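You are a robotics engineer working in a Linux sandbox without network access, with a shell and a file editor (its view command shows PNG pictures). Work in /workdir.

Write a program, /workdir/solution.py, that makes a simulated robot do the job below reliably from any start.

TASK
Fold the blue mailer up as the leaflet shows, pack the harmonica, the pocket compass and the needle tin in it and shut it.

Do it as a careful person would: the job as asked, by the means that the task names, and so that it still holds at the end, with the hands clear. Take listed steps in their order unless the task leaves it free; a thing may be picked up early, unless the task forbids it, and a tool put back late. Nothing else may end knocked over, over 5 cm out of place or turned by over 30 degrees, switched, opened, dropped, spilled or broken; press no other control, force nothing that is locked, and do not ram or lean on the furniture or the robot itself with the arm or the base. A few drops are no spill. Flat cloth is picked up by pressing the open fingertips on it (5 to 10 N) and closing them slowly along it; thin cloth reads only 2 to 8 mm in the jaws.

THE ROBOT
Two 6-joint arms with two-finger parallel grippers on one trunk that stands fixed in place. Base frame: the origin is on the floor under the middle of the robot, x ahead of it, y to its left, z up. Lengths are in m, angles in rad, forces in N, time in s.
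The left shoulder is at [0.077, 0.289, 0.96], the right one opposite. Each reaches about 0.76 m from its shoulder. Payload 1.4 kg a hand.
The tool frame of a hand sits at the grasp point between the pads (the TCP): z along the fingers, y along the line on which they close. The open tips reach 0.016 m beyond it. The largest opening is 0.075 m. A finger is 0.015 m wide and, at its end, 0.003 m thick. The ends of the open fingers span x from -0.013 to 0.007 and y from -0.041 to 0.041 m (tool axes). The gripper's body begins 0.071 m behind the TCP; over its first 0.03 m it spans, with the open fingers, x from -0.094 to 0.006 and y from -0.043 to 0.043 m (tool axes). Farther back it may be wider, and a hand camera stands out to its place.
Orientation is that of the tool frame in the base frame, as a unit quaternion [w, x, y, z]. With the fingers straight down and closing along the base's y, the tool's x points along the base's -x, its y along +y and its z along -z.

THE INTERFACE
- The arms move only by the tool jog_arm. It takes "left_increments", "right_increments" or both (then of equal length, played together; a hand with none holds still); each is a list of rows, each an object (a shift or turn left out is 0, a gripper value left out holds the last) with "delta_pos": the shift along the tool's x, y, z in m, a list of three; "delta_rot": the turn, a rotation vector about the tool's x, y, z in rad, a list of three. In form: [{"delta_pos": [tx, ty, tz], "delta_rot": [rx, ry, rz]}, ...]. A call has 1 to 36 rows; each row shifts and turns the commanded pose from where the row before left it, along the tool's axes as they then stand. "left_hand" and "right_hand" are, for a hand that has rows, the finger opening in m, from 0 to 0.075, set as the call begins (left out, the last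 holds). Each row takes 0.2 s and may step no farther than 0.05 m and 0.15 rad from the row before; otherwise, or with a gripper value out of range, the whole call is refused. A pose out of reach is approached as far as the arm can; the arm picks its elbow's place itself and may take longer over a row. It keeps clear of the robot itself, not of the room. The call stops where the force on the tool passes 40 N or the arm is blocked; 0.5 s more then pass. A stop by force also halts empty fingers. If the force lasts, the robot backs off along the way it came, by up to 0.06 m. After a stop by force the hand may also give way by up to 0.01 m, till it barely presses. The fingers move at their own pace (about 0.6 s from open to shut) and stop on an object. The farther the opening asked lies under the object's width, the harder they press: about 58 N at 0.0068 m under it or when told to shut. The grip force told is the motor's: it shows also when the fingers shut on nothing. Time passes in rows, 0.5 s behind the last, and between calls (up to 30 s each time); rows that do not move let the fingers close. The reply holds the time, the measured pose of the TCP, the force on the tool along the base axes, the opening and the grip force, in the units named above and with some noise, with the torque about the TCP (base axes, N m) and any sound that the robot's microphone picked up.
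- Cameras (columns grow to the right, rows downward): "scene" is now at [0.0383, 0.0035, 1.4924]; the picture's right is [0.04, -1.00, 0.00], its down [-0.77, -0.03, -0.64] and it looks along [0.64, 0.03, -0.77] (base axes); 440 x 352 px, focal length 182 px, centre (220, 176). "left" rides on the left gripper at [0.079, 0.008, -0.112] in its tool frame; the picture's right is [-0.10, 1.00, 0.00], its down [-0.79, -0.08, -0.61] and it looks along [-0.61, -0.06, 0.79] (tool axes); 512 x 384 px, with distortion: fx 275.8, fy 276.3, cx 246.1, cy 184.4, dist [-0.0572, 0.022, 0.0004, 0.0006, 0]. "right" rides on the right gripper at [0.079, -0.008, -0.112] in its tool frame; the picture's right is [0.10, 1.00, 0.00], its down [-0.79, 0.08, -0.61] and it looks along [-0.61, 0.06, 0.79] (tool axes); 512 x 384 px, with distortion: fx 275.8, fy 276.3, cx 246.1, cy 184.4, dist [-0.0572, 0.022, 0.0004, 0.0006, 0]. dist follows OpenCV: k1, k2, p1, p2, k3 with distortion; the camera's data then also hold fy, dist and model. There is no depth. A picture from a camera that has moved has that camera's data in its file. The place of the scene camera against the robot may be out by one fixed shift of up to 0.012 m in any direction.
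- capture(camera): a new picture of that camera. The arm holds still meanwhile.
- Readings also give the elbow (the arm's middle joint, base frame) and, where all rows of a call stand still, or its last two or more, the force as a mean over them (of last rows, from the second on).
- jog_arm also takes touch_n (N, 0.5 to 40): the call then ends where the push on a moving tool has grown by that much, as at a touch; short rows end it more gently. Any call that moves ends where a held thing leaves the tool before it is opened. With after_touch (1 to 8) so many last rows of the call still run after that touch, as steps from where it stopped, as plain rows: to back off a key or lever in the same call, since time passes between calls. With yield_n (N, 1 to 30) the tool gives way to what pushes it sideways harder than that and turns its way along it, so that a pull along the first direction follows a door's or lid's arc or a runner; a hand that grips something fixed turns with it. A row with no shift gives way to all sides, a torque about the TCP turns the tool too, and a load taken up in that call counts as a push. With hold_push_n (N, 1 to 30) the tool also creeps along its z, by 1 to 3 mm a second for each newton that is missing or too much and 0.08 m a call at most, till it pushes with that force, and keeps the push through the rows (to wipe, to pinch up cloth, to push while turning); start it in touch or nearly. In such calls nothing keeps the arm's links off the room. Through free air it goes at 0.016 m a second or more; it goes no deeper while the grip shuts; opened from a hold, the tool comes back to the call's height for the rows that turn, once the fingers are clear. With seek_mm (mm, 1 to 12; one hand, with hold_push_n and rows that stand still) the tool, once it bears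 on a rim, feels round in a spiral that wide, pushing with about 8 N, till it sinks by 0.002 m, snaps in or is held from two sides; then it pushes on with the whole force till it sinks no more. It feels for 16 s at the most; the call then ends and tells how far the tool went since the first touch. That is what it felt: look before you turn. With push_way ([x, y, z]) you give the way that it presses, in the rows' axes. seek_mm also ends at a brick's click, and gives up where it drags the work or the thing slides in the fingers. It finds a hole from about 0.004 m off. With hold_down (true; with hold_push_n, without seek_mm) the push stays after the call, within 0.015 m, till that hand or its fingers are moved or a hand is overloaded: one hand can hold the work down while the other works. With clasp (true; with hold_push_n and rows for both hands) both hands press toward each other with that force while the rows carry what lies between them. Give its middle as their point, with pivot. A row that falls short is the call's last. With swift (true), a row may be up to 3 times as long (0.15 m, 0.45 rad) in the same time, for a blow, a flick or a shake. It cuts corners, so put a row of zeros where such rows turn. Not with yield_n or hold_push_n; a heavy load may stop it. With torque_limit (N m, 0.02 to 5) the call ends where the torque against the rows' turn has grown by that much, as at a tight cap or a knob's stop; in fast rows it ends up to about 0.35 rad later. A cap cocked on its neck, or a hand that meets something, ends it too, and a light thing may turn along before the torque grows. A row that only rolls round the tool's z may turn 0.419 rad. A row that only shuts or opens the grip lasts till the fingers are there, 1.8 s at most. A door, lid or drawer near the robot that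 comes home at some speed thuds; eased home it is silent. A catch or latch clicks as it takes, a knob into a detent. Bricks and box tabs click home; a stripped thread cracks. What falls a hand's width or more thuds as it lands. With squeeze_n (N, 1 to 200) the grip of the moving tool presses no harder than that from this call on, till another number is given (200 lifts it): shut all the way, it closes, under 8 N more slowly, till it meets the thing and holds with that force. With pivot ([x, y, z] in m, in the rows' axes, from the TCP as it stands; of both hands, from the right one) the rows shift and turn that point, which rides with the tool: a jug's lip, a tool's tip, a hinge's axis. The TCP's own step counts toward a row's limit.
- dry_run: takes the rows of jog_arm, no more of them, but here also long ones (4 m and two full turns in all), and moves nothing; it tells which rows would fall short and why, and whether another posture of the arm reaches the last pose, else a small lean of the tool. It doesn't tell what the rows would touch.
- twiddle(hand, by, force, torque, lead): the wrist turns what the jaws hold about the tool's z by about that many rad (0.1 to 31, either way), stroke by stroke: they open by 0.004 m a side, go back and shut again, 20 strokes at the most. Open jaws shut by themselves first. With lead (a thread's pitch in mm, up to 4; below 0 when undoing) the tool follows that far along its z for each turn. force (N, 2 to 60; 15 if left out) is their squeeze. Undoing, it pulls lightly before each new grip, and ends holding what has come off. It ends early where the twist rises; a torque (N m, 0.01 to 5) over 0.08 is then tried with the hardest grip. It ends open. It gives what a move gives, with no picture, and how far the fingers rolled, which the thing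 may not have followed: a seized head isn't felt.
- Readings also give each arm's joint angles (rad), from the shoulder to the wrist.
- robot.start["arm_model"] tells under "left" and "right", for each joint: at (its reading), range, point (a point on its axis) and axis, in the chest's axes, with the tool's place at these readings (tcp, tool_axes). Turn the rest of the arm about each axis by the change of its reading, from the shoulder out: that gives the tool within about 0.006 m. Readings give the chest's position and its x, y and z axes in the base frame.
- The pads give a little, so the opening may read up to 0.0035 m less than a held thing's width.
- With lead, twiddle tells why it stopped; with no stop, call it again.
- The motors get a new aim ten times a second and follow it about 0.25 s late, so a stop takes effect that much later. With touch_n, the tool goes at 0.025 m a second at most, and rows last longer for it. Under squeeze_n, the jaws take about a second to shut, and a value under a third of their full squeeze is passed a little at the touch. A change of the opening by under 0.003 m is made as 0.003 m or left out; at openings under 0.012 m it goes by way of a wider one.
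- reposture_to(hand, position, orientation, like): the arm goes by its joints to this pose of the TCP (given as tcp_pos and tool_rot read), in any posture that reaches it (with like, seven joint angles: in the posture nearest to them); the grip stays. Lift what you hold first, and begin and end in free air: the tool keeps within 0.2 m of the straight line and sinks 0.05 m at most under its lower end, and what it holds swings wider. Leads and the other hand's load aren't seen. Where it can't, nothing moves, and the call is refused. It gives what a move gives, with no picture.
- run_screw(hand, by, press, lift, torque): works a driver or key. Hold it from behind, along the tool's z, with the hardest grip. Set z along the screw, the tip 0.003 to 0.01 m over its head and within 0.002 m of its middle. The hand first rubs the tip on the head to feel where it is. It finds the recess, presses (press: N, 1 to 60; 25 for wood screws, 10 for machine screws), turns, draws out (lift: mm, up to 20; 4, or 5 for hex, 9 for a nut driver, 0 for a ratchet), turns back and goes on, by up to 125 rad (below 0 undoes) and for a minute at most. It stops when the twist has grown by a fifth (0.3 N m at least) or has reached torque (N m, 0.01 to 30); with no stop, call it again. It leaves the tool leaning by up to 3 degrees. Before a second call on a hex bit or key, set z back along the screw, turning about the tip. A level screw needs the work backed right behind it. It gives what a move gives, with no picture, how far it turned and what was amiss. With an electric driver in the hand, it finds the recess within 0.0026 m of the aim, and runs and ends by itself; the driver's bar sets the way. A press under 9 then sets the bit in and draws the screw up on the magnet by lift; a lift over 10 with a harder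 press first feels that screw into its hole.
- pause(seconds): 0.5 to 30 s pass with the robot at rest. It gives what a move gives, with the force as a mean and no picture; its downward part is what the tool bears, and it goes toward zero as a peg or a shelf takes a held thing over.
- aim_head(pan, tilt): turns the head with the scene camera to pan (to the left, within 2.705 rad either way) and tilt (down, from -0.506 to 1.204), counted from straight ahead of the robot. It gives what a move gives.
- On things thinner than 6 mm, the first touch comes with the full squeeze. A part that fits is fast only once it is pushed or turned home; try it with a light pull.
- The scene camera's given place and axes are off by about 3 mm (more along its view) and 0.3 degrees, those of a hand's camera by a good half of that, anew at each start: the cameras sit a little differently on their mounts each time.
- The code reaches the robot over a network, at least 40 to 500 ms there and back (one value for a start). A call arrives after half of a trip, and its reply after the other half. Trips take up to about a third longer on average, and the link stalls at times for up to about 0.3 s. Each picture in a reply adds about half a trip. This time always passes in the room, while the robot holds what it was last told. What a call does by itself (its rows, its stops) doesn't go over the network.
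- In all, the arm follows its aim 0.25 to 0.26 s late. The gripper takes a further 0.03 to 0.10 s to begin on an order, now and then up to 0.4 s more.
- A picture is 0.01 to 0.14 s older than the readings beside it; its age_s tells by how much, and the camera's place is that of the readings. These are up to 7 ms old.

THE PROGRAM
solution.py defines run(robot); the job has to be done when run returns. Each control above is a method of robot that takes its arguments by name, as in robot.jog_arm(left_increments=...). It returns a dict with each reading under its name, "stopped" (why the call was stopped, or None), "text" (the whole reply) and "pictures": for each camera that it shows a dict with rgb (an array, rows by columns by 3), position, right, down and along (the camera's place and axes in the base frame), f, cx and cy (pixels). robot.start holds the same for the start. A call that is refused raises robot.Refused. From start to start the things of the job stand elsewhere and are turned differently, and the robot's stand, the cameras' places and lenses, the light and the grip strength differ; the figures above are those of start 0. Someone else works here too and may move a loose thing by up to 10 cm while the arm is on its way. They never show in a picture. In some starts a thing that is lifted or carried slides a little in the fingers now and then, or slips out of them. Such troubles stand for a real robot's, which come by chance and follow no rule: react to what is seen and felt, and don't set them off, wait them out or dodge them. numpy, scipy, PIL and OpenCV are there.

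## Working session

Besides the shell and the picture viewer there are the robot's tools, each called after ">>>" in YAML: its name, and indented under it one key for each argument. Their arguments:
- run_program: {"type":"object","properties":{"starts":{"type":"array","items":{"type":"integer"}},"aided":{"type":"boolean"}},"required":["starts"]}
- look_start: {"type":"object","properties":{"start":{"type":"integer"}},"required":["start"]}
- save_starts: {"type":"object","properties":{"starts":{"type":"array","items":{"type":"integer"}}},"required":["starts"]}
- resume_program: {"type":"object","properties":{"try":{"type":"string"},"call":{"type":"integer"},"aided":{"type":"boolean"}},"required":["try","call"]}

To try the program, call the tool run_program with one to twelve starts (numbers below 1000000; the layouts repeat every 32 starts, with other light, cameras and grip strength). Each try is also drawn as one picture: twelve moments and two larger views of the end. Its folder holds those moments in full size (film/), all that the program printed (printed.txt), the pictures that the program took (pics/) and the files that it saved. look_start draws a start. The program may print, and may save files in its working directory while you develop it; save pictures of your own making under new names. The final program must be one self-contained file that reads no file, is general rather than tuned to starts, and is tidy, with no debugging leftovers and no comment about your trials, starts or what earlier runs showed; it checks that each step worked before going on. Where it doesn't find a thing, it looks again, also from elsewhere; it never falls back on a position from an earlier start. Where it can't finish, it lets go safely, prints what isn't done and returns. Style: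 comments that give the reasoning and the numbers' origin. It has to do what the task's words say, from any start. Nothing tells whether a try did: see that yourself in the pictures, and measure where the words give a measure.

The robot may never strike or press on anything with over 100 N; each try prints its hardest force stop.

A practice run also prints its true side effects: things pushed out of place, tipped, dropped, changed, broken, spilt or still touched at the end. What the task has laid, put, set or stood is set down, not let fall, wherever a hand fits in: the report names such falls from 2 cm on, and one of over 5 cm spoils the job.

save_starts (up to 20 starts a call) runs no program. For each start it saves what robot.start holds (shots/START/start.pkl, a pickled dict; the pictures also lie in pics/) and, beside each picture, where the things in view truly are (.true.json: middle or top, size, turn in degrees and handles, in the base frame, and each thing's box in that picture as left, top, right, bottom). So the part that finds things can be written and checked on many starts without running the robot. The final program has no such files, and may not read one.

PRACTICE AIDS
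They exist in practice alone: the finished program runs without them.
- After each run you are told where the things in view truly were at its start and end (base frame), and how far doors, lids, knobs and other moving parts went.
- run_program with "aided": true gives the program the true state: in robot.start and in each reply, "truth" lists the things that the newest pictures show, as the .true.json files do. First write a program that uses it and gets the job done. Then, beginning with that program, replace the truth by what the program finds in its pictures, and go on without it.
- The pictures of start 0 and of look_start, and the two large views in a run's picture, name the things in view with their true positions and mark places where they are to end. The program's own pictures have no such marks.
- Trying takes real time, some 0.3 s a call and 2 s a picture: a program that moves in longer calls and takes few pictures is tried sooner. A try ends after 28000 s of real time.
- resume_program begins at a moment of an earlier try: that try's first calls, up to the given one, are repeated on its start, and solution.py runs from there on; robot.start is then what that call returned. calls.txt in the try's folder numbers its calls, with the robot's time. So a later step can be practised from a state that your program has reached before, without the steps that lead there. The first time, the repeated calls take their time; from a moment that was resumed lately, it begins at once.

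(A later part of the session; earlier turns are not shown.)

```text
truly, at the end (base frame, m): blue mailer middle [0.515, -0.058, 0.741], turned -65.0 degrees; harmonica middle [0.426, -0.443, 0.748], turned -21.0 degrees; blue mailer inside top [0.519, -0.056, 0.743], turned -65.0 degrees; pocket compass middle [0.643, -0.358, 0.748], turned -127.0 degrees; needle tin middle [0.446, 0.424, 0.748], turned -162.0 degrees; copper shield can middle [0.455, -0.57, 0.773], turned -90.0 degrees; blue mailer left inner wall middle [0.436, 0.113, 0.743], turned to 0.4 degrees (shut 90.0, open 0.0); blue mailer right front ear middle [0.521, -0.151, 0.774], turned to 84.1 degrees (shut 90.0, open 0.0); blue mailer front wall middle [0.464, -0.082, 0.772], turned to 81.7 degrees (shut 90.0, open 0.0); blue mailer right inner wall middle [0.589, -0.219, 0.772], turned to -0.8 degrees (shut 90.0, open 0.0); blue mailer left wall top middle [0.45, 0.082, 0.742], turned to 0.6 degrees (shut 90.0, open 0.0); blue mailer left lid wing middle [0.534, 0.061, 0.853], turned to -1.2 degrees (shut 90.0, open 0.0); blue mailer right wall top middle [0.579, -0.198, 0.747], turned to 44.5 degrees (shut 90.0, open 0.0); blue mailer right outer wall middle [0.565, -0.167, 0.743], turned to 2.9 degrees (shut 90.0, open 0.0); blue mailer left outer wall middle [0.465, 0.051, 0.742], turned to 0.3 degrees (shut 90.0, open 0.0); blue mailer right lid wing middle [0.618, -0.121, 0.853], turned to -1.4 degrees (shut 90.0, open 0.0)
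truly, parts that move: blue mailer right inner wall turns from 90 (shut) to 0 (open) degrees: -0 at the start, -1 to 13.5 on the way, -0.8 at the end; blue mailer right wall top turns from 90 (shut) to 0 (open) degrees: -0 at the start, -0.1 to 60.3 on the way, 44.5 at the end; blue mailer front wall turns from 90 (shut) to 0 (open) degrees: 0 at the start, 0 to 144.2 on the way, 81.7 at the end; blue mailer right outer wall turns from 90 (shut) to 0 (open) degrees: -0 at the start, -0 to 17.9 on the way, 2.9 at the end; blue mailer left front ear turns from 90 (shut) to 0 (open) degrees: -0 at the start, -21.6 to 147.2 on the way, 85.1 at the end; blue mailer right front ear turns from 90 (shut) to 0 (open) degrees: -0 at the start, -21.6 to 141.9 on the way, 84.1 at the end; blue mailer right back ear turns from 90 (shut) to 0 (open) degrees: 0 at the start, -27.5 to 122.4 on the way, 14 at the end; blue mailer left outer wall turns from 90 (shut) to 0 (open) degrees: -0 at the start, -0.1 to 3.1 on the way, 0.3 at the end
804 trouble: the right side has not clicked home @ fold_side:2060
941 trouble: the right side has not clicked home @ fold_side:2060
969 trouble: the left hand has missed the left back ear @ close_on:1623<pinch:1613<pinch_ear:1648<fold_side:2050
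996 trouble: the right hand cannot reach [ 0.6 -0.3  0.8] (63 mm) @ posture:233<travel:1082<approach:1574<tilt_up:1713<fold_side:2053
TROUBLE the right hand cannot reach [ 0.6 -0.3  0.8] (63 mm) @ insist:2160<steps:2218

start 51: the program ran to its end; ended at 1080 s after 758 calls; force stops 0; side effects: none; picture: runs/083_start51/film.png
truly, at the start (base frame, m): blue mailer middle [0.413, 0.085, 0.741], turned -124.0 degrees; harmonica middle [0.311, -0.19, 0.748], turned 82.0 degrees; blue mailer inside top [0.416, 0.083, 0.743], turned -124.0 degrees; pocket compass middle [0.374, -0.354, 0.748], turned 139.0 degrees; needle tin middle [0.313, 0.383, 0.748], turned 140.0 degrees; blue mailer right inner wall middle [0.308, -0.072, 0.741], turned to -0.0 degrees (shut 90.0, open 0.0); blue mailer right wall top middle [0.327, -0.044, 0.741], turned to -0.0 degrees (shut 90.0, open 0.0); blue mailer right outer wall middle [0.346, -0.015, 0.741], turned to -0.0 degrees (shut 90.0, open 0.0); blue mailer right back ear middle [0.421, -0.05, 0.741], turned to 0.0 degrees (shut 90.0, open 0.0); blue mailer right front ear middle [0.285, 0.041, 0.741], turned to -0.0 degrees (shut 90.0, open 0.0); blue mailer right lid wing middle [0.494, -0.09, 0.741], turned to 0.0 degrees (shut 90.0, open 0.0); blue mailer front wall middle [0.344, 0.131, 0.741], turned to 0.0 degrees (shut 90.0, open 0.0); blue mailer back wall middle [0.482, 0.039, 0.741], turned to -0.0 degrees (shut 90.0, open 0.0); blue mailer left front ear middle [0.405, 0.22, 0.741], turned to -0.0 degrees (shut 90.0, open 0.0); blue mailer lid middle [0.549, -0.007, 0.741], turned to -0.0 degrees (shut 90.0, open 0.0); blue mailer left outer wall middle [0.479, 0.185, 0.741], turned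 to -0.0 degrees (shut 90.0, open 0.0)
truly, at the end (base frame, m): blue mailer middle [0.413, -0.033, 0.741], turned -90.0 degrees; harmonica middle [0.347, -0.431, 0.748], turned -25.0 degrees; blue mailer inside top [0.417, -0.033, 0.743], turned -90.0 degrees; pocket compass middle [0.455, -0.424, 0.748], turned 131.0 degrees; needle tin middle [0.313, 0.383, 0.748], turned 140.0 degrees; blue mailer right inner wall middle [0.412, -0.221, 0.743], turned to -0.1 degrees (shut 90.0, open 0.0); blue mailer right wall top middle [0.412, -0.187, 0.742], turned to 0.8 degrees (shut 90.0, open 0.0); blue mailer right lid wing middle [0.479, -0.133, 0.853], turned to 1.2 degrees (shut 90.0, open 0.0); blue mailer right front ear middle [0.382, -0.119, 0.772], turned to 85.1 degrees (shut 90.0, open 0.0); blue mailer left inner wall middle [0.414, 0.156, 0.742], turned to -0.0 degrees (shut 90.0, open 0.0); copper shield can middle [0.355, -0.57, 0.773], turned -90.0 degrees; blue mailer right outer wall middle [0.412, -0.153, 0.742], turned to 0.5 degrees (shut 90.0, open 0.0); blue mailer right back ear middle [0.458, -0.139, 0.772], turned to 20.8 degrees (shut 90.0, open 0.0); blue mailer left wall top middle [0.414, 0.122, 0.742], turned to 0.6 degrees (shut 90.0, open 0.0); blue mailer left lid wing middle [0.481, 0.067, 0.853], turned to 1.4 degrees (shut 90.0, open 0.0); blue mailer left front ear middle [0.384, 0.053, 0.772], turned to 89.1 degrees (shut 90.0, open 0.0)
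truly, parts that move: blue mailer right inner wall turns from 90 (shut) to 0 (open) degrees: -0 at the start, -0.1 to 0.2 on the way, -0.1 at the end; blue mailer right wall top turns from 90 (shut) to 0 (open) degrees: -0 at the start, -0.1 to 1.2 on the way, 0.8 at the end; blue mailer right outer wall turns from 90 (shut) to 0 (open) degrees: -0 at the start, -1.7 to 0.5 on the way, 0.5 at the end; blue mailer right back ear turns from 90 (shut) to 0 (open) degrees: 0 at the start, -26.3 to 40.2 on the way, 20.8 at the end; blue mailer right front ear turns from 90 (shut) to 0 (open) degrees: -0 at the start, -29 to 142.9 on the way, 85.1 at the end; blue mailer right lid wing turns from 90 (shut) to 0 (open) degrees: 0 at the start, -0.2 to 2 on the way, 1.2 at the end; blue mailer front wall turns from 90 (shut) to 0 (open) degrees: 0 at the start, 0 to 147.3 on the way, 88.4 at the end; blue mailer back wall turns from 90 (shut) to 0 (open) degrees: -0 at the start, -0 to 145.9 on the way, 85.4 at the end
680 trouble: the left hand has missed the left back ear @ close_on:1623<pinch:1613<pinch_ear:1648<fold_side:2050
705 trouble: the left hand has missed the left back ear @ close_on:1623<pinch:1613<pinch_ear:1648<fold_side:2050
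728 trouble: the left hand has missed the left back ear @ close_on:1623<pinch:1613<pinch_ear:1648<fold_side:2050
752 trouble: the left hand has missed the left back ear @ close_on:1623<pinch:1613<pinch_ear:1648<fold_side:2050
TROUBLE the left hand has missed the left back ear @ insist:2160<steps:2218

start 53: the program ran to its end; ended at 1148 s after 910 calls; force stops 0; side effects: none; picture: runs/083_start53/film.png
truly, at the start (base frame, m): blue mailer middle [0.371, -0.004, 0.741], turned -118.0 degrees; harmonica middle [0.414, -0.341, 0.748], turned 87.0 degrees; blue mailer inside top [0.375, -0.005, 0.743], turned -118.0 degrees; pocket compass middle [0.494, -0.255, 0.748], turned 155.0 degrees; needle tin middle [0.316, 0.22, 0.748], turned -66.0 degrees; blue mailer right inner wall middle [0.283, -0.171, 0.741], turned to -0.0 degrees (shut 90.0, open 0.0); blue mailer right wall top middle [0.299, -0.141, 0.741], turned to -0.0 degrees (shut 90.0, open 0.0); blue mailer right back ear middle [0.393, -0.137, 0.741], turned to 0.0 degrees (shut 90.0, open 0.0); blue mailer right outer wall middle [0.315, -0.11, 0.741], turned to -0.0 degrees (shut 90.0, open 0.0); blue mailer right lid wing middle [0.47, -0.168, 0.741], turned to 0.0 degrees (shut 90.0, open 0.0); blue mailer front wall middle [0.298, 0.035, 0.741], turned to 0.0 degrees (shut 90.0, open 0.0); blue mailer right front ear middle [0.249, -0.061, 0.741], turned to -0.0 degrees (shut 90.0, open 0.0); blue mailer back wall middle [0.445, -0.042, 0.741], turned to -0.0 degrees (shut 90.0, open 0.0); blue mailer left front ear middle [0.349, 0.13, 0.741], turned to -0.0 degrees (shut 90.0, open 0.0); blue mailer lid middle [0.517, -0.08, 0.741], turned to -0.0 degrees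 (shut 90.0, open 0.0); blue mailer left outer wall middle [0.427, 0.103, 0.741], turned to -0.0 degrees (shut 90.0, open 0.0)
truly, at the end (base frame, m): blue mailer middle [0.501, -0.105, 0.742], turned -77.0 degrees; harmonica middle [0.414, -0.465, 0.748], turned 155.0 degrees; blue mailer inside top [0.505, -0.104, 0.743], turned -77.0 degrees; pocket compass middle [0.57, -0.311, 0.748], turned 133.0 degrees; needle tin middle [0.346, 0.388, 0.748], turned 17.0 degrees; blue mailer right front ear middle [0.49, -0.202, 0.773], turned to 69.7 degrees (shut 90.0, open 0.0); blue mailer front wall middle [0.449, -0.117, 0.773], turned to 86.1 degrees (shut 90.0, open 0.0); blue mailer right inner wall middle [0.543, -0.286, 0.757], turned to 1.2 degrees (shut 90.0, open 0.0); blue mailer right wall top middle [0.536, -0.256, 0.743], turned to 22.5 degrees (shut 90.0, open 0.0); blue mailer right outer wall middle [0.528, -0.222, 0.742], turned to 0.2 degrees (shut 90.0, open 0.0); blue mailer right lid wing middle [0.594, -0.186, 0.852], turned to 0.8 degrees (shut 90.0, open 0.0); blue mailer right back ear middle [0.555, -0.187, 0.774], turned to 72.8 degrees (shut 90.0, open 0.0); copper shield can middle [0.355, -0.62, 0.773], turned -90.0 degrees; blue mailer tuck flap middle [0.583, -0.086, 0.928], turned to 17.7 degrees (shut 90.0, open 0.0); blue mailer left inner wall middle [0.459, 0.079, 0.742], turned to 0.1 degrees (shut 90.0, open 0.0); blue mailer lid middle [0.572, -0.089, 0.852], turned to -7.4 degrees (shut 90.0, open 0.0)
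truly, parts that move: blue mailer right inner wall turns from 90 (shut) to 0 (open) degrees: -0 at the start, -0.8 to 13.7 on the way, 1.2 at the end; blue mailer right wall top turns from 90 (shut) to 0 (open) degrees: -0 at the start, -0.2 to 45.5 on the way, 22.5 at the end; blue mailer right back ear turns from 90 (shut) to 0 (open) degrees: 0 at the start, -23.7 to 124.1 on the way, 72.8 at the end; blue mailer right outer wall turns from 90 (shut) to 0 (open) degrees: -0 at the start, -0.5 to 4.3 on the way, 0.2 at the end; blue mailer right lid wing turns from 90 (shut) to 0 (open) degrees: 0 at the start, 0 to 4.2 on the way, 0.8 at the end; blue mailer front wall turns from 90 (shut) to 0 (open) degrees: 0 at the start, 0 to 146.5 on the way, 86.1 at the end; blue mailer right front ear turns from 90 (shut) to 0 (open) degrees: -0 at the start, -27.9 to 143.2 on the way, 69.7 at the end; blue mailer back wall turns from 90 (shut) to 0 (open) degrees: -0 at the start, -0 to 145 on the way, 82.4 at the end
748 trouble: the right side has not come up @ roll_in:1864<fold_side:2056
848 trouble: the right side has not come up @ roll_in:1864<fold_side:2056
878 trouble: the right hand cannot reach [ 0.6 -0.3  0.8] (77 mm) @ posture:233<travel:1082<approach:1574<tilt_up:1713<fold_side:2053
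905 trouble: the right hand cannot reach [ 0.5 -0.3  0.8] (9 mm) @ posture:233<travel:1082<approach:1574<tilt_up:1713<fold_side:2053
TROUBLE the right hand cannot reach [ 0.5 -0.3  0.8] (9 mm) @ insist:2160<steps:2218

start 55: the program ran to its end; ended at 1190 s after 971 calls; force stops 1, the hardest at 40 N; side effects: none; picture: runs/083_start55/film.png
truly, at the start (base frame, m): blue mailer middle [0.472, -0.164, 0.741], turned -62.0 degrees; harmonica middle [0.39, -0.386, 0.748], turned -86.0 degrees; blue mailer inside top [0.476, -0.162, 0.743], turned -62.0 degrees; pocket compass middle [0.485, -0.434, 0.748], turned -15.0 degrees; needle tin middle [0.584, 0.294, 0.748], turned 96.0 degrees; blue mailer left inner wall middle [0.383, 0.003, 0.741], turned to -0.0 degrees (shut 90.0, open 0.0); blue mailer left wall top middle [0.399, -0.027, 0.741], turned to -0.0 degrees (shut 90.0, open 0.0); blue mailer right front ear middle [0.451, -0.297, 0.741], turned to -0.0 degrees (shut 90.0, open 0.0); blue mailer front wall middle [0.399, -0.203, 0.741], turned to 0.0 degrees (shut 90.0, open 0.0); blue mailer left front ear middle [0.35, -0.108, 0.741], turned to -0.0 degrees (shut 90.0, open 0.0); blue mailer left outer wall middle [0.416, -0.058, 0.741], turned to -0.0 degrees (shut 90.0, open 0.0); blue mailer right outer wall middle [0.529, -0.27, 0.741], turned to -0.0 degrees (shut 90.0, open 0.0); blue mailer left back ear middle [0.493, -0.031, 0.741], turned to 0.0 degrees (shut 90.0, open 0.0); blue mailer right wall top middle [0.545, -0.301, 0.741], turned to -0.0 degrees (shut 90.0, open 0.0); blue mailer right inner wall middle [0.561, -0.331, 0.741], turned to -0.0 degrees (shut 90.0, open 0.0); copper shield can middle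 [0.405, -0.62, 0.773], turned -90.0 degrees
truly, at the end (base frame, m): blue mailer middle [0.454, -0.092, 0.741], turned -51.0 degrees; harmonica middle [0.387, -0.471, 0.748], turned -27.0 degrees; blue mailer inside top [0.457, -0.09, 0.743], turned -51.0 degrees; pocket compass middle [0.484, -0.458, 0.748], turned 13.0 degrees; needle tin middle [0.584, 0.294, 0.748], turned 96.0 degrees; blue mailer front wall middle [0.413, -0.126, 0.773], turned to 86.6 degrees (shut 90.0, open 0.0); blue mailer right front ear middle [0.488, -0.184, 0.773], turned to 70.1 degrees (shut 90.0, open 0.0); blue mailer tuck flap middle [0.509, -0.047, 0.93], turned to 18.1 degrees (shut 90.0, open 0.0); blue mailer right outer wall middle [0.53, -0.185, 0.742], turned to 0.1 degrees (shut 90.0, open 0.0); blue mailer left lid wing middle [0.442, 0.027, 0.853], turned to 1.3 degrees (shut 90.0, open 0.0); blue mailer right lid wing middle [0.568, -0.128, 0.853], turned to 0.7 degrees (shut 90.0, open 0.0); blue mailer left front ear middle [0.372, -0.041, 0.773], turned to 74.4 degrees (shut 90.0, open 0.0); blue mailer left inner wall middle [0.335, 0.055, 0.742], turned to 0.6 degrees (shut 90.0, open 0.0); blue mailer right wall top middle [0.552, -0.212, 0.742], turned to 0.8 degrees (shut 90.0, open 0.0); blue mailer right back ear middle [0.538, -0.143, 0.773], turned to 71.9 degrees (shut 90.0, open 0.0); blue mailer lid middle [0.505, -0.051, 0.853], turned to -5.4 degrees (shut 90.0, open 0.0)
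truly, parts that move: blue mailer left inner wall turns from 90 (shut) to 0 (open) degrees: -0 at the start, -0 to 0.7 on the way, 0.6 at the end; blue mailer left wall top turns from 90 (shut) to 0 (open) degrees: -0 at the start, -0.1 to 0.9 on the way, 0.8 at the end; blue mailer right front ear turns from 90 (shut) to 0 (open) degrees: -0 at the start, -29.2 to 143.8 on the way, 70.1 at the end; blue mailer front wall turns from 90 (shut) to 0 (open) degrees: 0 at the start, 0 to 147.4 on the way, 86.6 at the end; blue mailer left front ear turns from 90 (shut) to 0 (open) degrees: -0 at the start, -29.2 to 146.9 on the way, 74.4 at the end; blue mailer left outer wall turns from 90 (shut) to 0 (open) degrees: -0 at the start, -0 to 2.3 on the way, -0 at the end; blue mailer right outer wall turns from 90 (shut) to 0 (open) degrees: -0 at the start, -4.6 to 0.6 on the way, 0.1 at the end; blue mailer left back ear turns from 90 (shut) to 0 (open) degrees: 0 at the start, -25.3 to 122.9 on the way, 72.9 at the end
548 trouble: the right back ear stands at 12 degrees only @ check:1985<fold_ears:2039
621 trouble: the right back ear stands at 24 degrees only @ check:1985<fold_ears:2039
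883 trouble: the right side has not come up @ roll_in:1864<fold_side:2056
913 trouble: the right hand cannot reach [ 0.5 -0.3  0.8] (58 mm) @ posture:233<travel:1082<approach:1574<tilt_up:1713<fold_side:2053
940 trouble: the right hand cannot reach [ 0.6 -0.3  0.8] (72 mm) @ posture:233<travel:1082<approach:1574<tilt_up:1713<fold_side:2053
965 trouble: the right hand cannot reach [ 0.6 -0.3  0.8] (89 mm) @ posture:233<travel:1082<approach:1574<tilt_up:1713<fold_side:2053
TROUBLE the right hand cannot reach [ 0.6 -0.3  0.8] (89 mm) @ insist:2160<steps:2218

start 58: the program ran to its end; ended at 1215 s after 1014 calls; force stops 3, the hardest at 40 N; side effects: none; picture: runs/083_start58/film.png
truly, at the start (base frame, m): blue mailer middle [0.319, 0.0, 0.741], turned -107.0 degrees; harmonica middle [0.417, -0.311, 0.748], turned -56.0 degrees; blue mailer inside top [0.323, -0.002, 0.743], turned -107.0 degrees; pocket compass middle [0.513, -0.225, 0.748], turned 54.0 degrees; needle tin middle [0.251, 0.203, 0.748], turned -41.0 degrees; blue mailer front wall middle [0.24, 0.024, 0.741], turned to 0.0 degrees (shut 90.0, open 0.0); blue mailer right inner wall middle [0.263, -0.181, 0.741], turned to -0.0 degrees (shut 90.0, open 0.0); blue mailer left front ear middle [0.273, 0.126, 0.741], turned to -0.0 degrees (shut 90.0, open 0.0); blue mailer right back ear middle [0.365, -0.127, 0.741], turned to 0.0 degrees (shut 90.0, open 0.0); blue mailer right wall top middle [0.273, -0.148, 0.741], turned to -0.0 degrees (shut 90.0, open 0.0); blue mailer right lid wing middle [0.446, -0.145, 0.741], turned to 0.0 degrees (shut 90.0, open 0.0); blue mailer left outer wall middle [0.354, 0.114, 0.741], turned to -0.0 degrees (shut 90.0, open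 0.0); blue mailer right outer wall middle [0.283, -0.115, 0.741], turned to -0.0 degrees (shut 90.0, open 0.0); blue mailer left wall top middle [0.365, 0.148, 0.741], turned to -0.0 degrees (shut 90.0, open 0.0); blue mailer right front ear middle [0.209, -0.079, 0.741], turned to -0.0 degrees (shut 90.0, open 0.0); blue mailer left inner wall middle [0.375, 0.18, 0.741], turned to -0.0 degrees (shut 90.0, open 0.0)
truly, at the end (base frame, m): blue mailer middle [0.477, -0.089, 0.741], turned -57.0 degrees; harmonica middle [0.407, -0.47, 0.748], turned -25.0 degrees; blue mailer inside top [0.48, -0.087, 0.743], turned -57.0 degrees; pocket compass middle [0.578, -0.309, 0.748], turned 45.0 degrees; needle tin middle [0.351, 0.4, 0.748], turned 19.0 degrees; blue mailer right front ear middle [0.497, -0.177, 0.773], turned to 91.1 degrees (shut 90.0, open 0.0); blue mailer front wall middle [0.432, -0.118, 0.773], turned to 85.6 degrees (shut 90.0, open 0.0); copper shield can middle [0.305, -0.62, 0.773], turned -90.0 degrees; blue mailer left inner wall middle [0.373, 0.069, 0.742], turned to 0.6 degrees (shut 90.0, open 0.0); blue mailer left front ear middle [0.364, -0.039, 0.77], turned to -35.2 degrees (shut 90.0, open 0.0); blue mailer right outer wall middle [0.542, -0.189, 0.741], turned to -0.0 degrees (shut 90.0, open 0.0); blue mailer right lid wing middle [0.586, -0.137, 0.853], turned to 0.8 degrees (shut 90.0, open 0.0); blue mailer left lid wing middle [0.476, 0.031, 0.853], turned to 1.1 degrees (shut 90.0, open 0.0); blue mailer right wall top middle [0.561, -0.218, 0.742], turned to 0.4 degrees (shut 90.0, open 0.0); blue mailer tuck flap middle [0.537, -0.049, 0.93], turned to 18.1 degrees (shut 90.0, open 0.0); blue mailer right inner wall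 middle [0.58, -0.247, 0.742], turned to 0.2 degrees (shut 90.0, open 0.0)
truly, parts that move: blue mailer front wall turns from 90 (shut) to 0 (open) degrees: 0 at the start, 0 to 156.9 on the way, 85.6 at the end; blue mailer right inner wall turns from 90 (shut) to 0 (open) degrees: -0 at the start, -0 to 0.7 on the way, 0.2 at the end; blue mailer left front ear turns from 90 (shut) to 0 (open) degrees: -0 at the start, -64.5 to 0.1 on the way, -35.2 at the end; blue mailer right back ear turns from 90 (shut) to 0 (open) degrees: 0 at the start, -27.9 to 24 on the way, 9.3 at the end; blue mailer right wall top turns from 90 (shut) to 0 (open) degrees: -0 at the start, -0.2 to 1.9 on the way, 0.4 at the end; blue mailer right lid wing turns from 90 (shut) to 0 (open) degrees: 0 at the start, 0 to 6.1 on the way, 0.8 at the end; blue mailer left outer wall turns from 90 (shut) to 0 (open) degrees: -0 at the start, -0 to 2.8 on the way, 0 at the end; blue mailer right outer wall turns from 90 (shut) to 0 (open) degrees: -0 at the start, -2.9 to 0.9 on the way, -0 at the end
527 trouble: an arm could not follow its path @ send:347<follow:374<pinch:1612<pinch_front:1630<fold_ears:2033
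927 trouble: the right outer wall stands at 3 degrees only @ check:1985<fold_side:2058
957 trouble: the right hand cannot reach [ 0.6 -0.3  0.8] (45 mm) @ posture:233<travel:1082<approach:1574<tilt_up:1713<fold_side:2053
983 trouble: the right hand cannot reach [ 0.6 -0.3  0.8] (58 mm) @ posture:233<travel:1082<approach:1574<tilt_up:1713<fold_side:2053
1008 trouble: the right hand cannot reach [ 0.6 -0.3  0.8] (88 mm) @ posture:233<travel:1082<approach:1574<tilt_up:1713<fold_side:2053
TROUBLE the right hand cannot reach [ 0.6 -0.3  0.8] (88 mm) @ insist:2160<steps:2218
```

```bash
cd /workdir; for s in 36 39 40 42 43 46 49 50 51 53 55 58; do echo "## $s"; grep -E "M check<fold_ears|trouble" runs/083_start$s/notes.txt | cut -c1-200 | head -8; done
```

```text
## 36
440 440 trouble: an arm could not follow its path @ send:347<follow:374<pinch:1612<pinch_front:1630<fold_ears:2033
463 463 trouble: an arm could not follow its path @ send:347<follow:374<rest:392<rest:2258<settle:413<close_on:1618<pinch:1613<pinch_front:1630<fold_ears:2033
483 483 trouble: an arm could not follow its path @ send:347<follow:374<pinch:1612<pinch_front:1630<fold_ears:2033
552 M check<fold_ears err 1 -0 0.2 (prior -0 1 -0.0) fw=90(+3) bw=82 l=-10 tf=20 lfe=-27 lbe=-17 llw=0(-4) rfe=-27(+111) rbe=-17 misfit 0.01
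593 M check<fold_ears err -0 0 0.2 (prior 7 -8 1.0) fw=92(+3) bw=87 l=-13(+3) tf=20 lfe=-27 lbe=-17 llw=0(-5) rfe=-27(+111) rbe=5(+3) misfit 0.01
593 593 trouble: the right back ear stands at 8 degrees only @ check:1985<fold_ears:2039
## 39
532 M check<fold_ears err 2 -1 0.3 (prior 1 -2 0.4) fw=90 bw=81 l=-6(+5) tf=16(-6) lfe=-12 lbe=-11(+4) rfe=85 rbe=-11 misfit 0.01
573 M check<fold_ears err 0 0 -0.1 (prior 11 -15 1.3) fw=92(+3) bw=96 l=-6 tf=16(+6) lfe=-12 lbe=-11 rfe=85 rbe=6(+125) misfit 0.01
635 M check<fold_ears err -1 1 -0.8 (prior -2 1 -0.6) fw=90 bw=83 l=-6 tf=19 lfe=88(-4) lbe=-11 rfe=84 rbe=6(+98) misfit 0.01
675 M check<fold_ears err -1 2 -0.5 (prior -6 7 2.2) fw=90 bw=80 l=-6 tf=19 lfe=84 lbe=72(+13) rfe=84 rbe=6(+109) misfit 0.01
756 756 trouble: the right side has not come up @ roll_in:1864<fold_side:2056
840 840 trouble: the right hand cannot reach [ 0.6 -0.2  0.8] (8 mm) @ posture:233<travel:1082<approach:1574<roll_in:1861<fold_side:2056
867 867 trouble: the left hand has missed the left back ear @ close_on:1623<pinch:1613<pinch_ear:1648<fold_side:2050
893 893 trouble: the right hand cannot reach [ 0.6 -0.3  0.8] (120 mm) @ posture:233<travel:1082<approach:1574<tilt_up:1713<fold_side:2053
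## 40
487 M check<fold_ears err 1 -1 0.2 (prior 0 -1 0.1) fw=90(+3) bw=81 l=-10(+4) tf=19(-3) lfe=-13 lbe=-13(+3) rfe=86 rbe=-13 misfit 0.01
528 M check<fold_ears err 0 -2 0.4 (prior -4 -7 -2.9) fw=90(+3) bw=78 l=-10 tf=19 lfe=-13 lbe=-13 rfe=82 rbe=74(+13) misfit 0.01
590 M check<fold_ears err 1 0 0.2 (prior -0 0 0.4) fw=91 bw=78 l=-10 tf=19 lfe=87(-3) lbe=-13 llw=0(+4) rfe=82 rbe=74 misfit 0.02
630 M check<fold_ears err -0 -0 -0.6 (prior -4 4 2.3) fw=91 bw=84 l=-10 tf=19 lfe=82 lbe=74(+9) rfe=82 rbe=74(+6) misfit 0.02
805 805 trouble: the right outer wall stands at 1 degrees only @ check:1985<fold_side:2058
871 871 trouble: an arm could not follow its path @ send:347<follow:374<travel:1111<approach:1574<right_front:1837<fold_side:2055
899 899 trouble: the right hand cannot reach [ 0.6 -0.2  0.8] (102 mm) @ posture:233<travel:1082<approach:1574<tilt_up:1713<fold_side:2053
925 925 trouble: the right hand cannot reach [ 0.7 -0.2  0.8] (126 mm) @ posture:233<travel:1082<approach:1574<tilt_up:1713<fold_side:2053
## 42
488 M check<fold_ears err 2 -2 0.6 (prior -1 -0 0.8) fw=91 bw=82 l=-8(+3) tf=18 lfe=-11 lbe=-14 rfe=86 rbe=-14 misfit 0.00
529 M check<fold_ears err 0 -1 0.8 (prior -3 -6 -1.4) fw=91(+3) bw=80 l=-8 tf=18 lfe=-11 lbe=-14 rfe=69(+15) rbe=73(+10) misfit 0.00
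592 M check<fold_ears err 1 1 -0.4 (prior -1 2 -0.1) fw=89 bw=79 l=-8 tf=18(+4) lfe=88(-4) lbe=-14 rfe=69(+14) rbe=72 misfit 0.01
631 M check<fold_ears err -1 1 -0.1 (prior -3 8 2.7) fw=90 bw=84 l=-8 tf=18 lfe=81(+3) lbe=73(+14) rfe=69(+14) rbe=72 misfit 0.01
709 709 trouble: the right side has not come up @ roll_in:1864<fold_side:2056
824 824 trouble: stopped in row 2 (right hand): the arm was blocked; the commanded pose is now the measured one @ follow:383<steer:1123<roll_in:1868<fold_side:2056
854 854 trouble: the right hand cannot reach [ 0.6 -0.2  0.8] (73 mm) @ posture:233<travel:1082<approach:1574<tilt_up:1713<fold_side:2053
879 879 trouble: the right hand cannot reach [ 0.6 -0.2  0.8] (119 mm) @ posture:233<travel:1082<approach:1574<tilt_up:1713<fold_side:2053
## 43
518 M check<fold_ears err 0 -1 1.1 (prior -1 -2 1.1) fw=91(+3) bw=82 l=-6 tf=19 lfe=-15 lbe=-13 rfe=86 rbe=-13 misfit 0.01
559 M check<fold_ears err 1 -1 0.6 (prior 6 -10 1.8) fw=93 bw=86 l=-7 tf=19(+4) lfe=-15 lbe=-13 rfe=86 rbe=20 misfit 0.01
559 559 trouble: the right back ear stands at 22 degrees only @ check:1985<fold_ears:2039
629 M check<fold_ears err 0 -2 1.2 (prior -5 -4 -2.6) fw=90 bw=76 l=-6(-3) tf=21(+5) lfe=-15 lbe=-13 llw=0(-3) rfe=69(+16) rbe=72(+12) misfit 0.01
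695 M check<fold_ears err 1 1 0.5 (prior 1 1 0.5) fw=89 bw=76 l=-6 tf=21 lfe=87(-3) lbe=-13 rfe=70(+16) rbe=72 misfit 0.02
736 M check<fold_ears err 0 2 0.6 (prior -3 8 3.7) fw=90 bw=79 l=-6 tf=21 lfe=82 lbe=71(+20) rfe=70(+16) rbe=72 misfit 0.02
756 756 trouble: the left hand has missed the left back ear @ close_on:1623<pinch:1613<pinch_ear:1648<fold_side:2050
851 851 trouble: the right side has not come up @ roll_in:1864<fold_side:2056
## 46
439 439 trouble: the left hand has missed the tuck flap @ close_on:1623<scoop:1759<raise_lid:1763<fold_back:2018
478 478 trouble: the left hand has missed the tuck flap @ close_on:1623<scoop:1759<raise_lid:1763<fold_back:2018
515 515 trouble: the left hand has missed the tuck flap @ close_on:1623<scoop:1759<raise_lid:1763<fold_back:2018
552 552 trouble: the left hand has missed the tuck flap @ close_on:1623<scoop:1759<raise_lid:1763<fold_back:2018
## 49
467 M check<fold_ears err -1 -1 0.0 (prior -2 -1 -0.2) fw=91(+3) bw=82 l=-8 tf=17 lfe=-16 lbe=-13 rfe=86 rbe=-13 misfit 0.01
507 M check<fold_ears err -1 -1 0.5 (prior 4 -8 0.9) fw=93(+3) bw=86 l=-9 tf=17 lfe=-16 lbe=-13 rfe=86 rbe=24(+82) misfit 0.01
571 M check<fold_ears err -1 3 -0.4 (prior -1 3 -0.5) fw=90 bw=84 l=-8 tf=16 lfe=86 lbe=-13 llw=0(+3) rfe=86 rbe=24(+65) misfit 0.00
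612 M check<fold_ears err -1 3 -0.5 (prior -2 11 1.5) fw=91 bw=79 l=-8 tf=16 lfe=85 lbe=74(+15) rfe=86 rbe=24(+70) misfit 0.01
696 696 trouble: the right side has not come up @ roll_in:1864<fold_side:2056
725 725 trouble: the right hand cannot reach [ 0.5 -0.3  0.8] (35 mm) @ posture:233<travel:1082<approach:1574<tilt_up:1713<fold_side:2053
750 750 trouble: the right hand cannot reach [ 0.6 -0.3  0.8] (47 mm) @ posture:233<travel:1082<approach:1574<tilt_up:1713<fold_side:2053
774 774 trouble: the right hand cannot reach [ 0.6 -0.3  0.8] (63 mm) @ posture:233<travel:1082<approach:1574<tilt_up:1713<fold_side:2053
## 50
484 M check<fold_ears err 0 -0 0.9 (prior 0 -1 0.6) fw=91(+4) bw=80 l=-7 tf=18 lfe=-9 lbe=-13(+4) rfe=84 rbe=-13 misfit 0.01
524 M check<fold_ears err -1 -1 0.1 (prior -5 -8 -2.1) fw=91(+4) bw=82 l=-7 tf=18 lfe=-9 lbe=-13 rfe=78(+6) rbe=72(+14) misfit 0.01
589 M check<fold_ears err -0 -0 -0.3 (prior -1 -0 -0.2) fw=90 bw=81 l=-7 tf=18 lfe=88(-4) lbe=-13 rfe=78(+5) rbe=72 misfit 0.01
629 M check<fold_ears err -1 1 -0.8 (prior -3 8 1.8) fw=90 bw=83 l=-7 tf=18 lfe=85 lbe=73(+14) rfe=78(+5) rbe=72 misfit 0.01
804 804 trouble: the right side has not clicked home @ fold_side:2060
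941 941 trouble: the right side has not clicked home @ fold_side:2060
969 969 trouble: the left hand has missed the left back ear @ close_on:1623<pinch:1613<pinch_ear:1648<fold_side:2050
996 996 trouble: the right hand cannot reach [ 0.6 -0.3  0.8] (63 mm) @ posture:233<travel:1082<approach:1574<tilt_up:1713<fold_side:2053
## 51
506 M check<fold_ears err 2 -1 0.7 (prior 2 -2 0.5) fw=90 bw=82 l=-8 tf=18 lfe=-14 lbe=-12 llw=0(+3) rfe=85 rbe=-12 rlw=0(+4) misfit 0.01
547 M check<fold_ears err 1 -2 -0.1 (prior 7 -14 -0.7) fw=92(+3) bw=94 l=-8 tf=18(+7) lfe=-14 lbe=-12 llw=0(+3) rfe=85 rbe=21(+91) misfit 0.01
613 M check<fold_ears err -1 -0 -0.1 (prior -2 -1 0.0) fw=90 bw=83 l=-8 tf=20 lfe=89(-5) lbe=-12 llw=0(+6) rfe=85 rbe=21(+74) misfit 0.01
654 M check<fold_ears err -1 -0 0.0 (prior 5 10 0.9) fw=92 bw=94 l=-9 tf=20(+9) lfe=89(-5) lbe=23(+47) rfe=85 rbe=21(+72) rlw=1(-3) misfit 0.01
680 680 trouble: the left hand has missed the left back ear @ close_on:1623<pinch:1613<pinch_ear:1648<fold_side:2050
705 705 trouble: the left hand has missed the left back ear @ close_on:1623<pinch:1613<pinch_ear:1648<fold_side:2050
728 728 trouble: the left hand has missed the left back ear @ close_on:1623<pinch:1613<pinch_ear:1648<fold_side:2050
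752 752 trouble: the left hand has missed the left back ear @ close_on:1623<pinch:1613<pinch_ear:1648<fold_side:2050
## 53
520 M check<fold_ears err 1 -1 0.3 (prior 1 -1 0.2) fw=90(+3) bw=80 l=-7 tf=16(+4) lfe=-13 lbe=-10 rfe=86 rbe=-10 rlw=0(+4) misfit 0.01
560 M check<fold_ears err 0 -1 0.2 (prior -4 -7 -2.7) fw=91(+3) bw=77 l=-7 tf=16(+4) lfe=-13 lbe=-10 rfe=69(+15) rbe=73(+11) misfit 0.01
623 M check<fold_ears err -0 -1 -0.4 (prior -2 0 0.5) fw=89 bw=76 l=-7 tf=18 lfe=90(-6) lbe=-10 rfe=69(+14) rbe=73 misfit 0.02
664 M check<fold_ears err -1 -0 -0.6 (prior -5 8 2.9) fw=90 bw=80 l=-7 tf=18 lfe=87(-3) lbe=71(+8) rfe=69(+14) rbe=73(+4) misfit 0.02
748 748 trouble: the right side has not come up @ roll_in:1864<fold_side:2056
848 848 trouble: the right side has not come up @ roll_in:1864<fold_side:2056
878 878 trouble: the right hand cannot reach [ 0.6 -0.3  0.8] (77 mm) @ posture:233<travel:1082<approach:1574<tilt_up:1713<fold_side:2053
905 905 trouble: the right hand cannot reach [ 0.5 -0.3  0.8] (9 mm) @ posture:233<travel:1082<approach:1574<tilt_up:1713<fold_side:2053
## 55
507 M check<fold_ears err -0 1 0.6 (prior -0 0 0.1) fw=89(+3) bw=80 l=-5(+4) tf=18(-3) lfe=-14 lbe=-12(+3) rfe=86 rbe=-12 misfit 0.01
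548 M check<fold_ears err 2 1 0.1 (prior 8 -7 0.6) fw=91 bw=86(+3) l=-6 tf=18(+3) lfe=-14 lbe=-12 rfe=86 rbe=9(+3) misfit 0.00
548 548 trouble: the right back ear stands at 12 degrees only @ check:1985<fold_ears:2039
621 M check<fold_ears err 2 1 0.4 (prior 3 -3 1.3) fw=91 bw=86(+3) l=-5 tf=18(+3) lfe=-14 lbe=-12 llw=0(-4) rfe=86 rbe=21(+3) misfit 0.00
621 621 trouble: the right back ear stands at 24 degrees only @ check:1985<fold_ears:2039
692 M check<fold_ears err 0 1 0.3 (prior -3 -3 -2.9) fw=89(+3) bw=77 l=-5 tf=18(+4) lfe=-14 lbe=-12 llw=0(-4) rfe=69(+21) rbe=72(+19) misfit 0.01
756 M check<fold_ears err -0 1 -0.7 (prior -1 1 -0.8) fw=90 bw=77 l=-5 tf=18 lfe=87(-3) lbe=-11 rfe=69(+21) rbe=72 rlw=1(+4) misfit 0.01
797 M check<fold_ears err -1 1 -0.5 (prior -3 8 2.5) fw=90 bw=82 l=-5 tf=18(+5) lfe=86 lbe=73(+9) rfe=70(+21) rbe=72(+5) misfit 0.01
## 58
527 527 trouble: an arm could not follow its path @ send:347<follow:374<pinch:1612<pinch_front:1630<fold_ears:2033
599 M check<fold_ears err -1 -0 0.8 (prior -4 -5 -0.6) fw=89(-10) bw=82 l=-8 tf=19 lfe=-35(+31) lbe=-13 rfe=91(-7) rbe=-13 misfit 0.02
640 M check<fold_ears err -1 -1 0.6 (prior 13 -15 1.4) fw=92(-12) bw=86 l=-8 tf=19(+3) lfe=-35(+27) lbe=-13(-3) rfe=91(-7) rbe=10(+110) misfit 0.02
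706 M check<fold_ears err -0 2 -0.0 (prior -1 2 -0.1) fw=90 bw=84 l=-8 tf=18 lfe=-36(+120) lbe=-13 rfe=91(-7) rbe=10(+90) misfit 0.01
747 M check<fold_ears err -1 2 -0.4 (prior -6 8 3.0) fw=90 bw=79 l=-8 tf=18 lfe=-36(+120) lbe=71(+10) rfe=91(-7) rbe=9(+100) misfit 0.01
927 927 trouble: the right outer wall stands at 3 degrees only @ check:1985<fold_side:2058
957 957 trouble: the right hand cannot reach [ 0.6 -0.3  0.8] (45 mm) @ posture:233<travel:1082<approach:1574<tilt_up:1713<fold_side:2053
983 983 trouble: the right hand cannot reach [ 0.6 -0.3  0.8] (58 mm) @ posture:233<travel:1082<approach:1574<tilt_up:1713<fold_side:2053
```

```bash
cd /workdir && diff old/dev8/p_fold.py dev/p_fold.py | head -120; diff old/dev8/m_work.py dev/m_work.py; diff old/dev8/b_arm.py dev/b_arm.py; cat m5.py
```

```text
2a3,5
> SEATS = ((8, 0.3), (5, 0.5), (12, 0.3), (8, 0));SKIP=False
> 
> 
69c72
<     def pinch_tuck(self, arm):
---
>     def pinch_tuck(self, arm, fold=16):
71,72c74,75
<         tilt = rot_y(-10) @ rot_x(-30 * arm.side) @ rot_z(-90 * arm.side) @ DOWN
<         self.pinch(arm, TUCK, lambda box: (box.point((232, 35 * arm.side, CARD / 2), TUCK), rot_z(box.yaw) @ tilt), 0.06, {LID: -6, TUCK: 16})
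---
>         tilt = rot_y(6 - fold) @ rot_x(-30 * arm.side) @ rot_z(-90 * arm.side) @ DOWN
>         self.pinch(arm, TUCK, lambda box: (box.point((232, 35 * arm.side, CARD / 2), TUCK), rot_z(box.yaw) @ tilt), 0.06, {LID: -6, TUCK: fold})
96c99
<     def move_to(self, arm, place):
---
>     def move_to(self, arm, place, rounds=3):
100c103
<         self.body.settle(arm, within=1.5 * MM, rounds=3)
---
>         self.body.settle(arm, within=1.5 * MM, rounds=rounds)
244c247,250
<         u, v, angle, pitch, force = {FRONT: (-72, 123, 140, 15, 1.0), BACK: (72, 123, 138, 24, 1.0), LID: (172, 119, 159, 40, 1.6)}[panel.parent]
---
>         # Where to push (u, v), how far, the hand's lean and its first and last pitch, and the crease's resistance (N).
>         # At the back ear, these take the fingers past the front ear with 11 mm to spare.
>         u, v, angle, lean, pitches, force = {FRONT: (-72, 123, 140, 52, (27, 15), 1.0), BACK: (77, 119, 138, 48, (22, 22), 1.1),
>                                              LID: (172, 119, 162, 52, (27, 40), 1.6)}[panel.parent]
249c255
<             return (bent.point((u, v * arm.side, -4), name), self.hand(arm, 52, np.interp(fold, (90, 140), (27, pitch))),
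---
>             return (bent.point((u, v * arm.side, -4), name), self.hand(arm, lean, np.interp(fold, (90, 140), pitches)),
263a270,282
>     def right_front(self, arm):
>         """Nudge the front wall upright: a rising side levers it outward by its ear, and that ear then props the side up."""
>         tip = (-1, 0, 14)
> 
>         def before(out):
>             return self.box.point((-53 - out, 45 * arm.side, 50)), self.hand(arm, 25, 20)
> 
>         self.approach(arm, lambda: (before(30)[0] + 0.03 * UP, before(30)[1]), tip, 0, loose=[arm.hand + ' outer wall'])
>         self.body.follow(Way(arm, tip).to(*before(22), speed=0.012))
>         self.body.settle(arm, within=2 * MM, rounds=2)
>         self.body.follow(Way(arm, tip).to(*before(-3), push=self.box.way((3, 0, 0)), speed=0.004).stay(10).to(*before(25), push=np.zeros(3), speed=0.008))
>         self.box = self.box.folded({FRONT: 87})
> 
265,266c284,285
<         """One finger sweeps the side over its ears and down inside, both squeeze it double, and the palm between
<         them presses on its top until the tabs are in the floor."""
---
>         """One finger sweeps the side over its ears and down inside, until the jaws have it double between them.
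>         Returns whether its tab has then clicked into the floor."""
268c287
<         tip = (4, -side * gap / 2, 15)
---
>         tip, names = (4, -side * gap / 2, 15), [arm.hand + name for name in (' outer wall', ' wall top', ' inner wall')]
277a297,299
>         if self.box.folds[names[2]] > 35:   # rolled before and sprung open: the other finger raises the outer wall
>             path[:2] = (108, 80, 52, 0, -90), (80, 85, 50, 2, -68)
>             keys = [path[0]]
280,281c302,303
<                       loose=[arm.hand + ' outer wall'])
<         if self.box.folds[arm.hand + ' outer wall'] < 20:
---
>                       loose=names[:1])
>         if self.box.folds[names[0]] < 20:
283c305
<         box, stations = self.box, [station(*key) for key in keys]
---
>         box, stations, body.heard = self.box, [station(*key) for key in keys], ''
288,290c310,313
<         body.follow(Way(arm, tip).to(box.point((26, side * 72, 28)), rot, push=-2 * UP, rows=3), openings={arm: 0.036})
<         body.follow(Way(arm, tip).to(box.point((26, side * 82, 22)), push=-1 * UP, rows=3), openings={arm: 0.022})
<         clicked = self.seat(arm, pitch)
---
>         body.follow(Way(arm, tip).to(box.point((28, side * 72, 28)), rot, push=-2 * UP, rows=3), openings={arm: 0.036})
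>         body.follow(Way(arm, tip).to(box.point((32, side * 82, 22)), push=-1 * UP, rows=3), openings={arm: 0.022})
>         self.box = box.folded(dict.fromkeys(names, 90))
>         clicked = any(self.seat(arm, pitch, *how) for how in SEATS)
292d314
<         self.box = box.folded({arm.hand + name: 90 for name in (' outer wall', ' wall top', ' inner wall')})
295c317,319
<     def seat(self, arm, pitch):
---
>     def seat(self, arm, pitch, squeeze, twist):
>         """The tab only finds its slot while the inner wall lies against the ears. A hard squeeze takes it there, a light
>         one (N) and a twist (N m) keep it there, and the palm between the fingers presses it home from the top."""
297,309c321,331
<         body.heard = ''
<         for twist in (0.6, 1.0, 0.4):
<             torque = box.way((side * twist, 0, 0))
<             body.follow(Way(arm, tip).to(box.point((26, side * 85, 20)), self.hand(arm, 0, pitch), push=np.zeros(6), rows=3))
<             body.rest(arm, rows=3, opening=0)
<             body.follow(Way(arm, tip).to(push=np.r_[-8 * UP, torque], rows=3))
<             body.rest(arm, rows=1)
<             body.rest(arm, rows=3, opening=0.012)
<             body.follow(Way(arm, palm).to(box.point((-39, side * 84, 66)), self.hand(arm, -2, pitch), speed=0.004).to(push=np.r_[-22 * UP, torque], rows=3))
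<             body.rest(arm, rows=3)
<             if 'click' in body.heard:
<                 return True
<         return False
---
>         torque = box.way((side * twist, 0, 0))
>         body.follow(Way(arm, tip).to(box.point((32, side * 85, 23)), self.hand(arm, 0, pitch), push=np.zeros(6), rows=3))
>         body.rest(arm, rows=3, opening=0, squeeze_n=200)
>         body.rest(arm, rows=3, opening=0, squeeze_n=squeeze)
>         if SKIP: return False
>         body.follow(Way(arm, palm).to(box.point((-28, side * 84, 66)), self.hand(arm, -2, pitch), push=np.r_[-10 * UP, torque], speed=0.004))
>         body.rest(arm, rows=1)
>         body.follow(Way(arm, palm).to(push=np.r_[-19 * UP, torque], rows=3))
>         body.rest(arm, rows=3)
>         body.rest(arm, rows=2, opening=0.016, squeeze_n=200)
>         return 'click' in body.heard
312c334
<         """Bend the pinched tuck flap forward as far as the wrist can follow; 10 N keep the mailer from sliding."""
---
>         """Bend the pinched tuck flap forward as far as the wrist can follow; 4 N keep the mailer from tipping."""
314,315c336
<         self.press_down(arm)
9c9
<     It keeps the further push that was needed along each of these ways, up to the most given for it."""
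---
>     It keeps the further push that was needed along each of these ways, between the least and the most given for it."""
11c11
<     def __init__(self, arm, tip, most):
---
>     def __init__(self, arm, tip, most, least=None):
12a13
>         self.least = -self.most if least is None else np.array(least, float)
23c24,27
<         self.extra = np.clip(self.extra + 0.8 * self.arm.lacking(*ways), -self.most, self.most)
---
>         wanted = self.extra + 0.8 * self.arm.lacking(*ways)
>         if ((wanted < self.least) | (wanted > self.most)).any():   # a push that can't grow mustn't be counted on
>             wanted = self.extra + 0.8 * np.array([self.arm.lacking(way)[0] for way in ways])
>         self.extra = np.clip(wanted, self.least, self.most)
exec(open('mock.py').read().split("if __name__")[0])
J=loadstate('runs/078_start48/state_right_ears.txt');arm=J.right
base=Mailer(0.42,0,0,{FRONT:90,BACK:86,'right front ear':86});J.box=base
name='right back ear';panel=PANELS[name]
def test(u,v,p0,p1,lean):
    out=[]
    for fold in (0,30,50,60,75,90,105,120,138,150):
        bent=base.folded({name:fold});pos=bent.point((u,-v,-4),name);rot=J.hand(arm,lean,np.interp(fold,(90,140),(p0,p1)))
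        b=hand_balls(0.0,-1).copy();b[:,:3]=(b[:,:3]-np.array((1,0,11))*MM)@rot.T+pos
        r=[]
        for n in ('right front ear',FRONT,BACK,name):
            c=bent.point(PANELS[n].cloud,n);d=np.linalg.norm(b[:,None,:3]-c,axis=2)-b[:,3:]-0.0015
            i,j=np.unravel_index(d.argmin(),d.shape);r.append('%3.0f'%(d.min()*1e3))
        out.append('%d:'%fold+'/'.join(r))
    print(u,v,p0,p1,lean,' '.join(out))
test(72,123,27,24,52);test(78,123,27,24,52);test(72,123,20,20,52);test(72,123,27,24,45);test(76,121,24,22,46);test(72,117,27,24,52);test(76,119,22,22,46)
```

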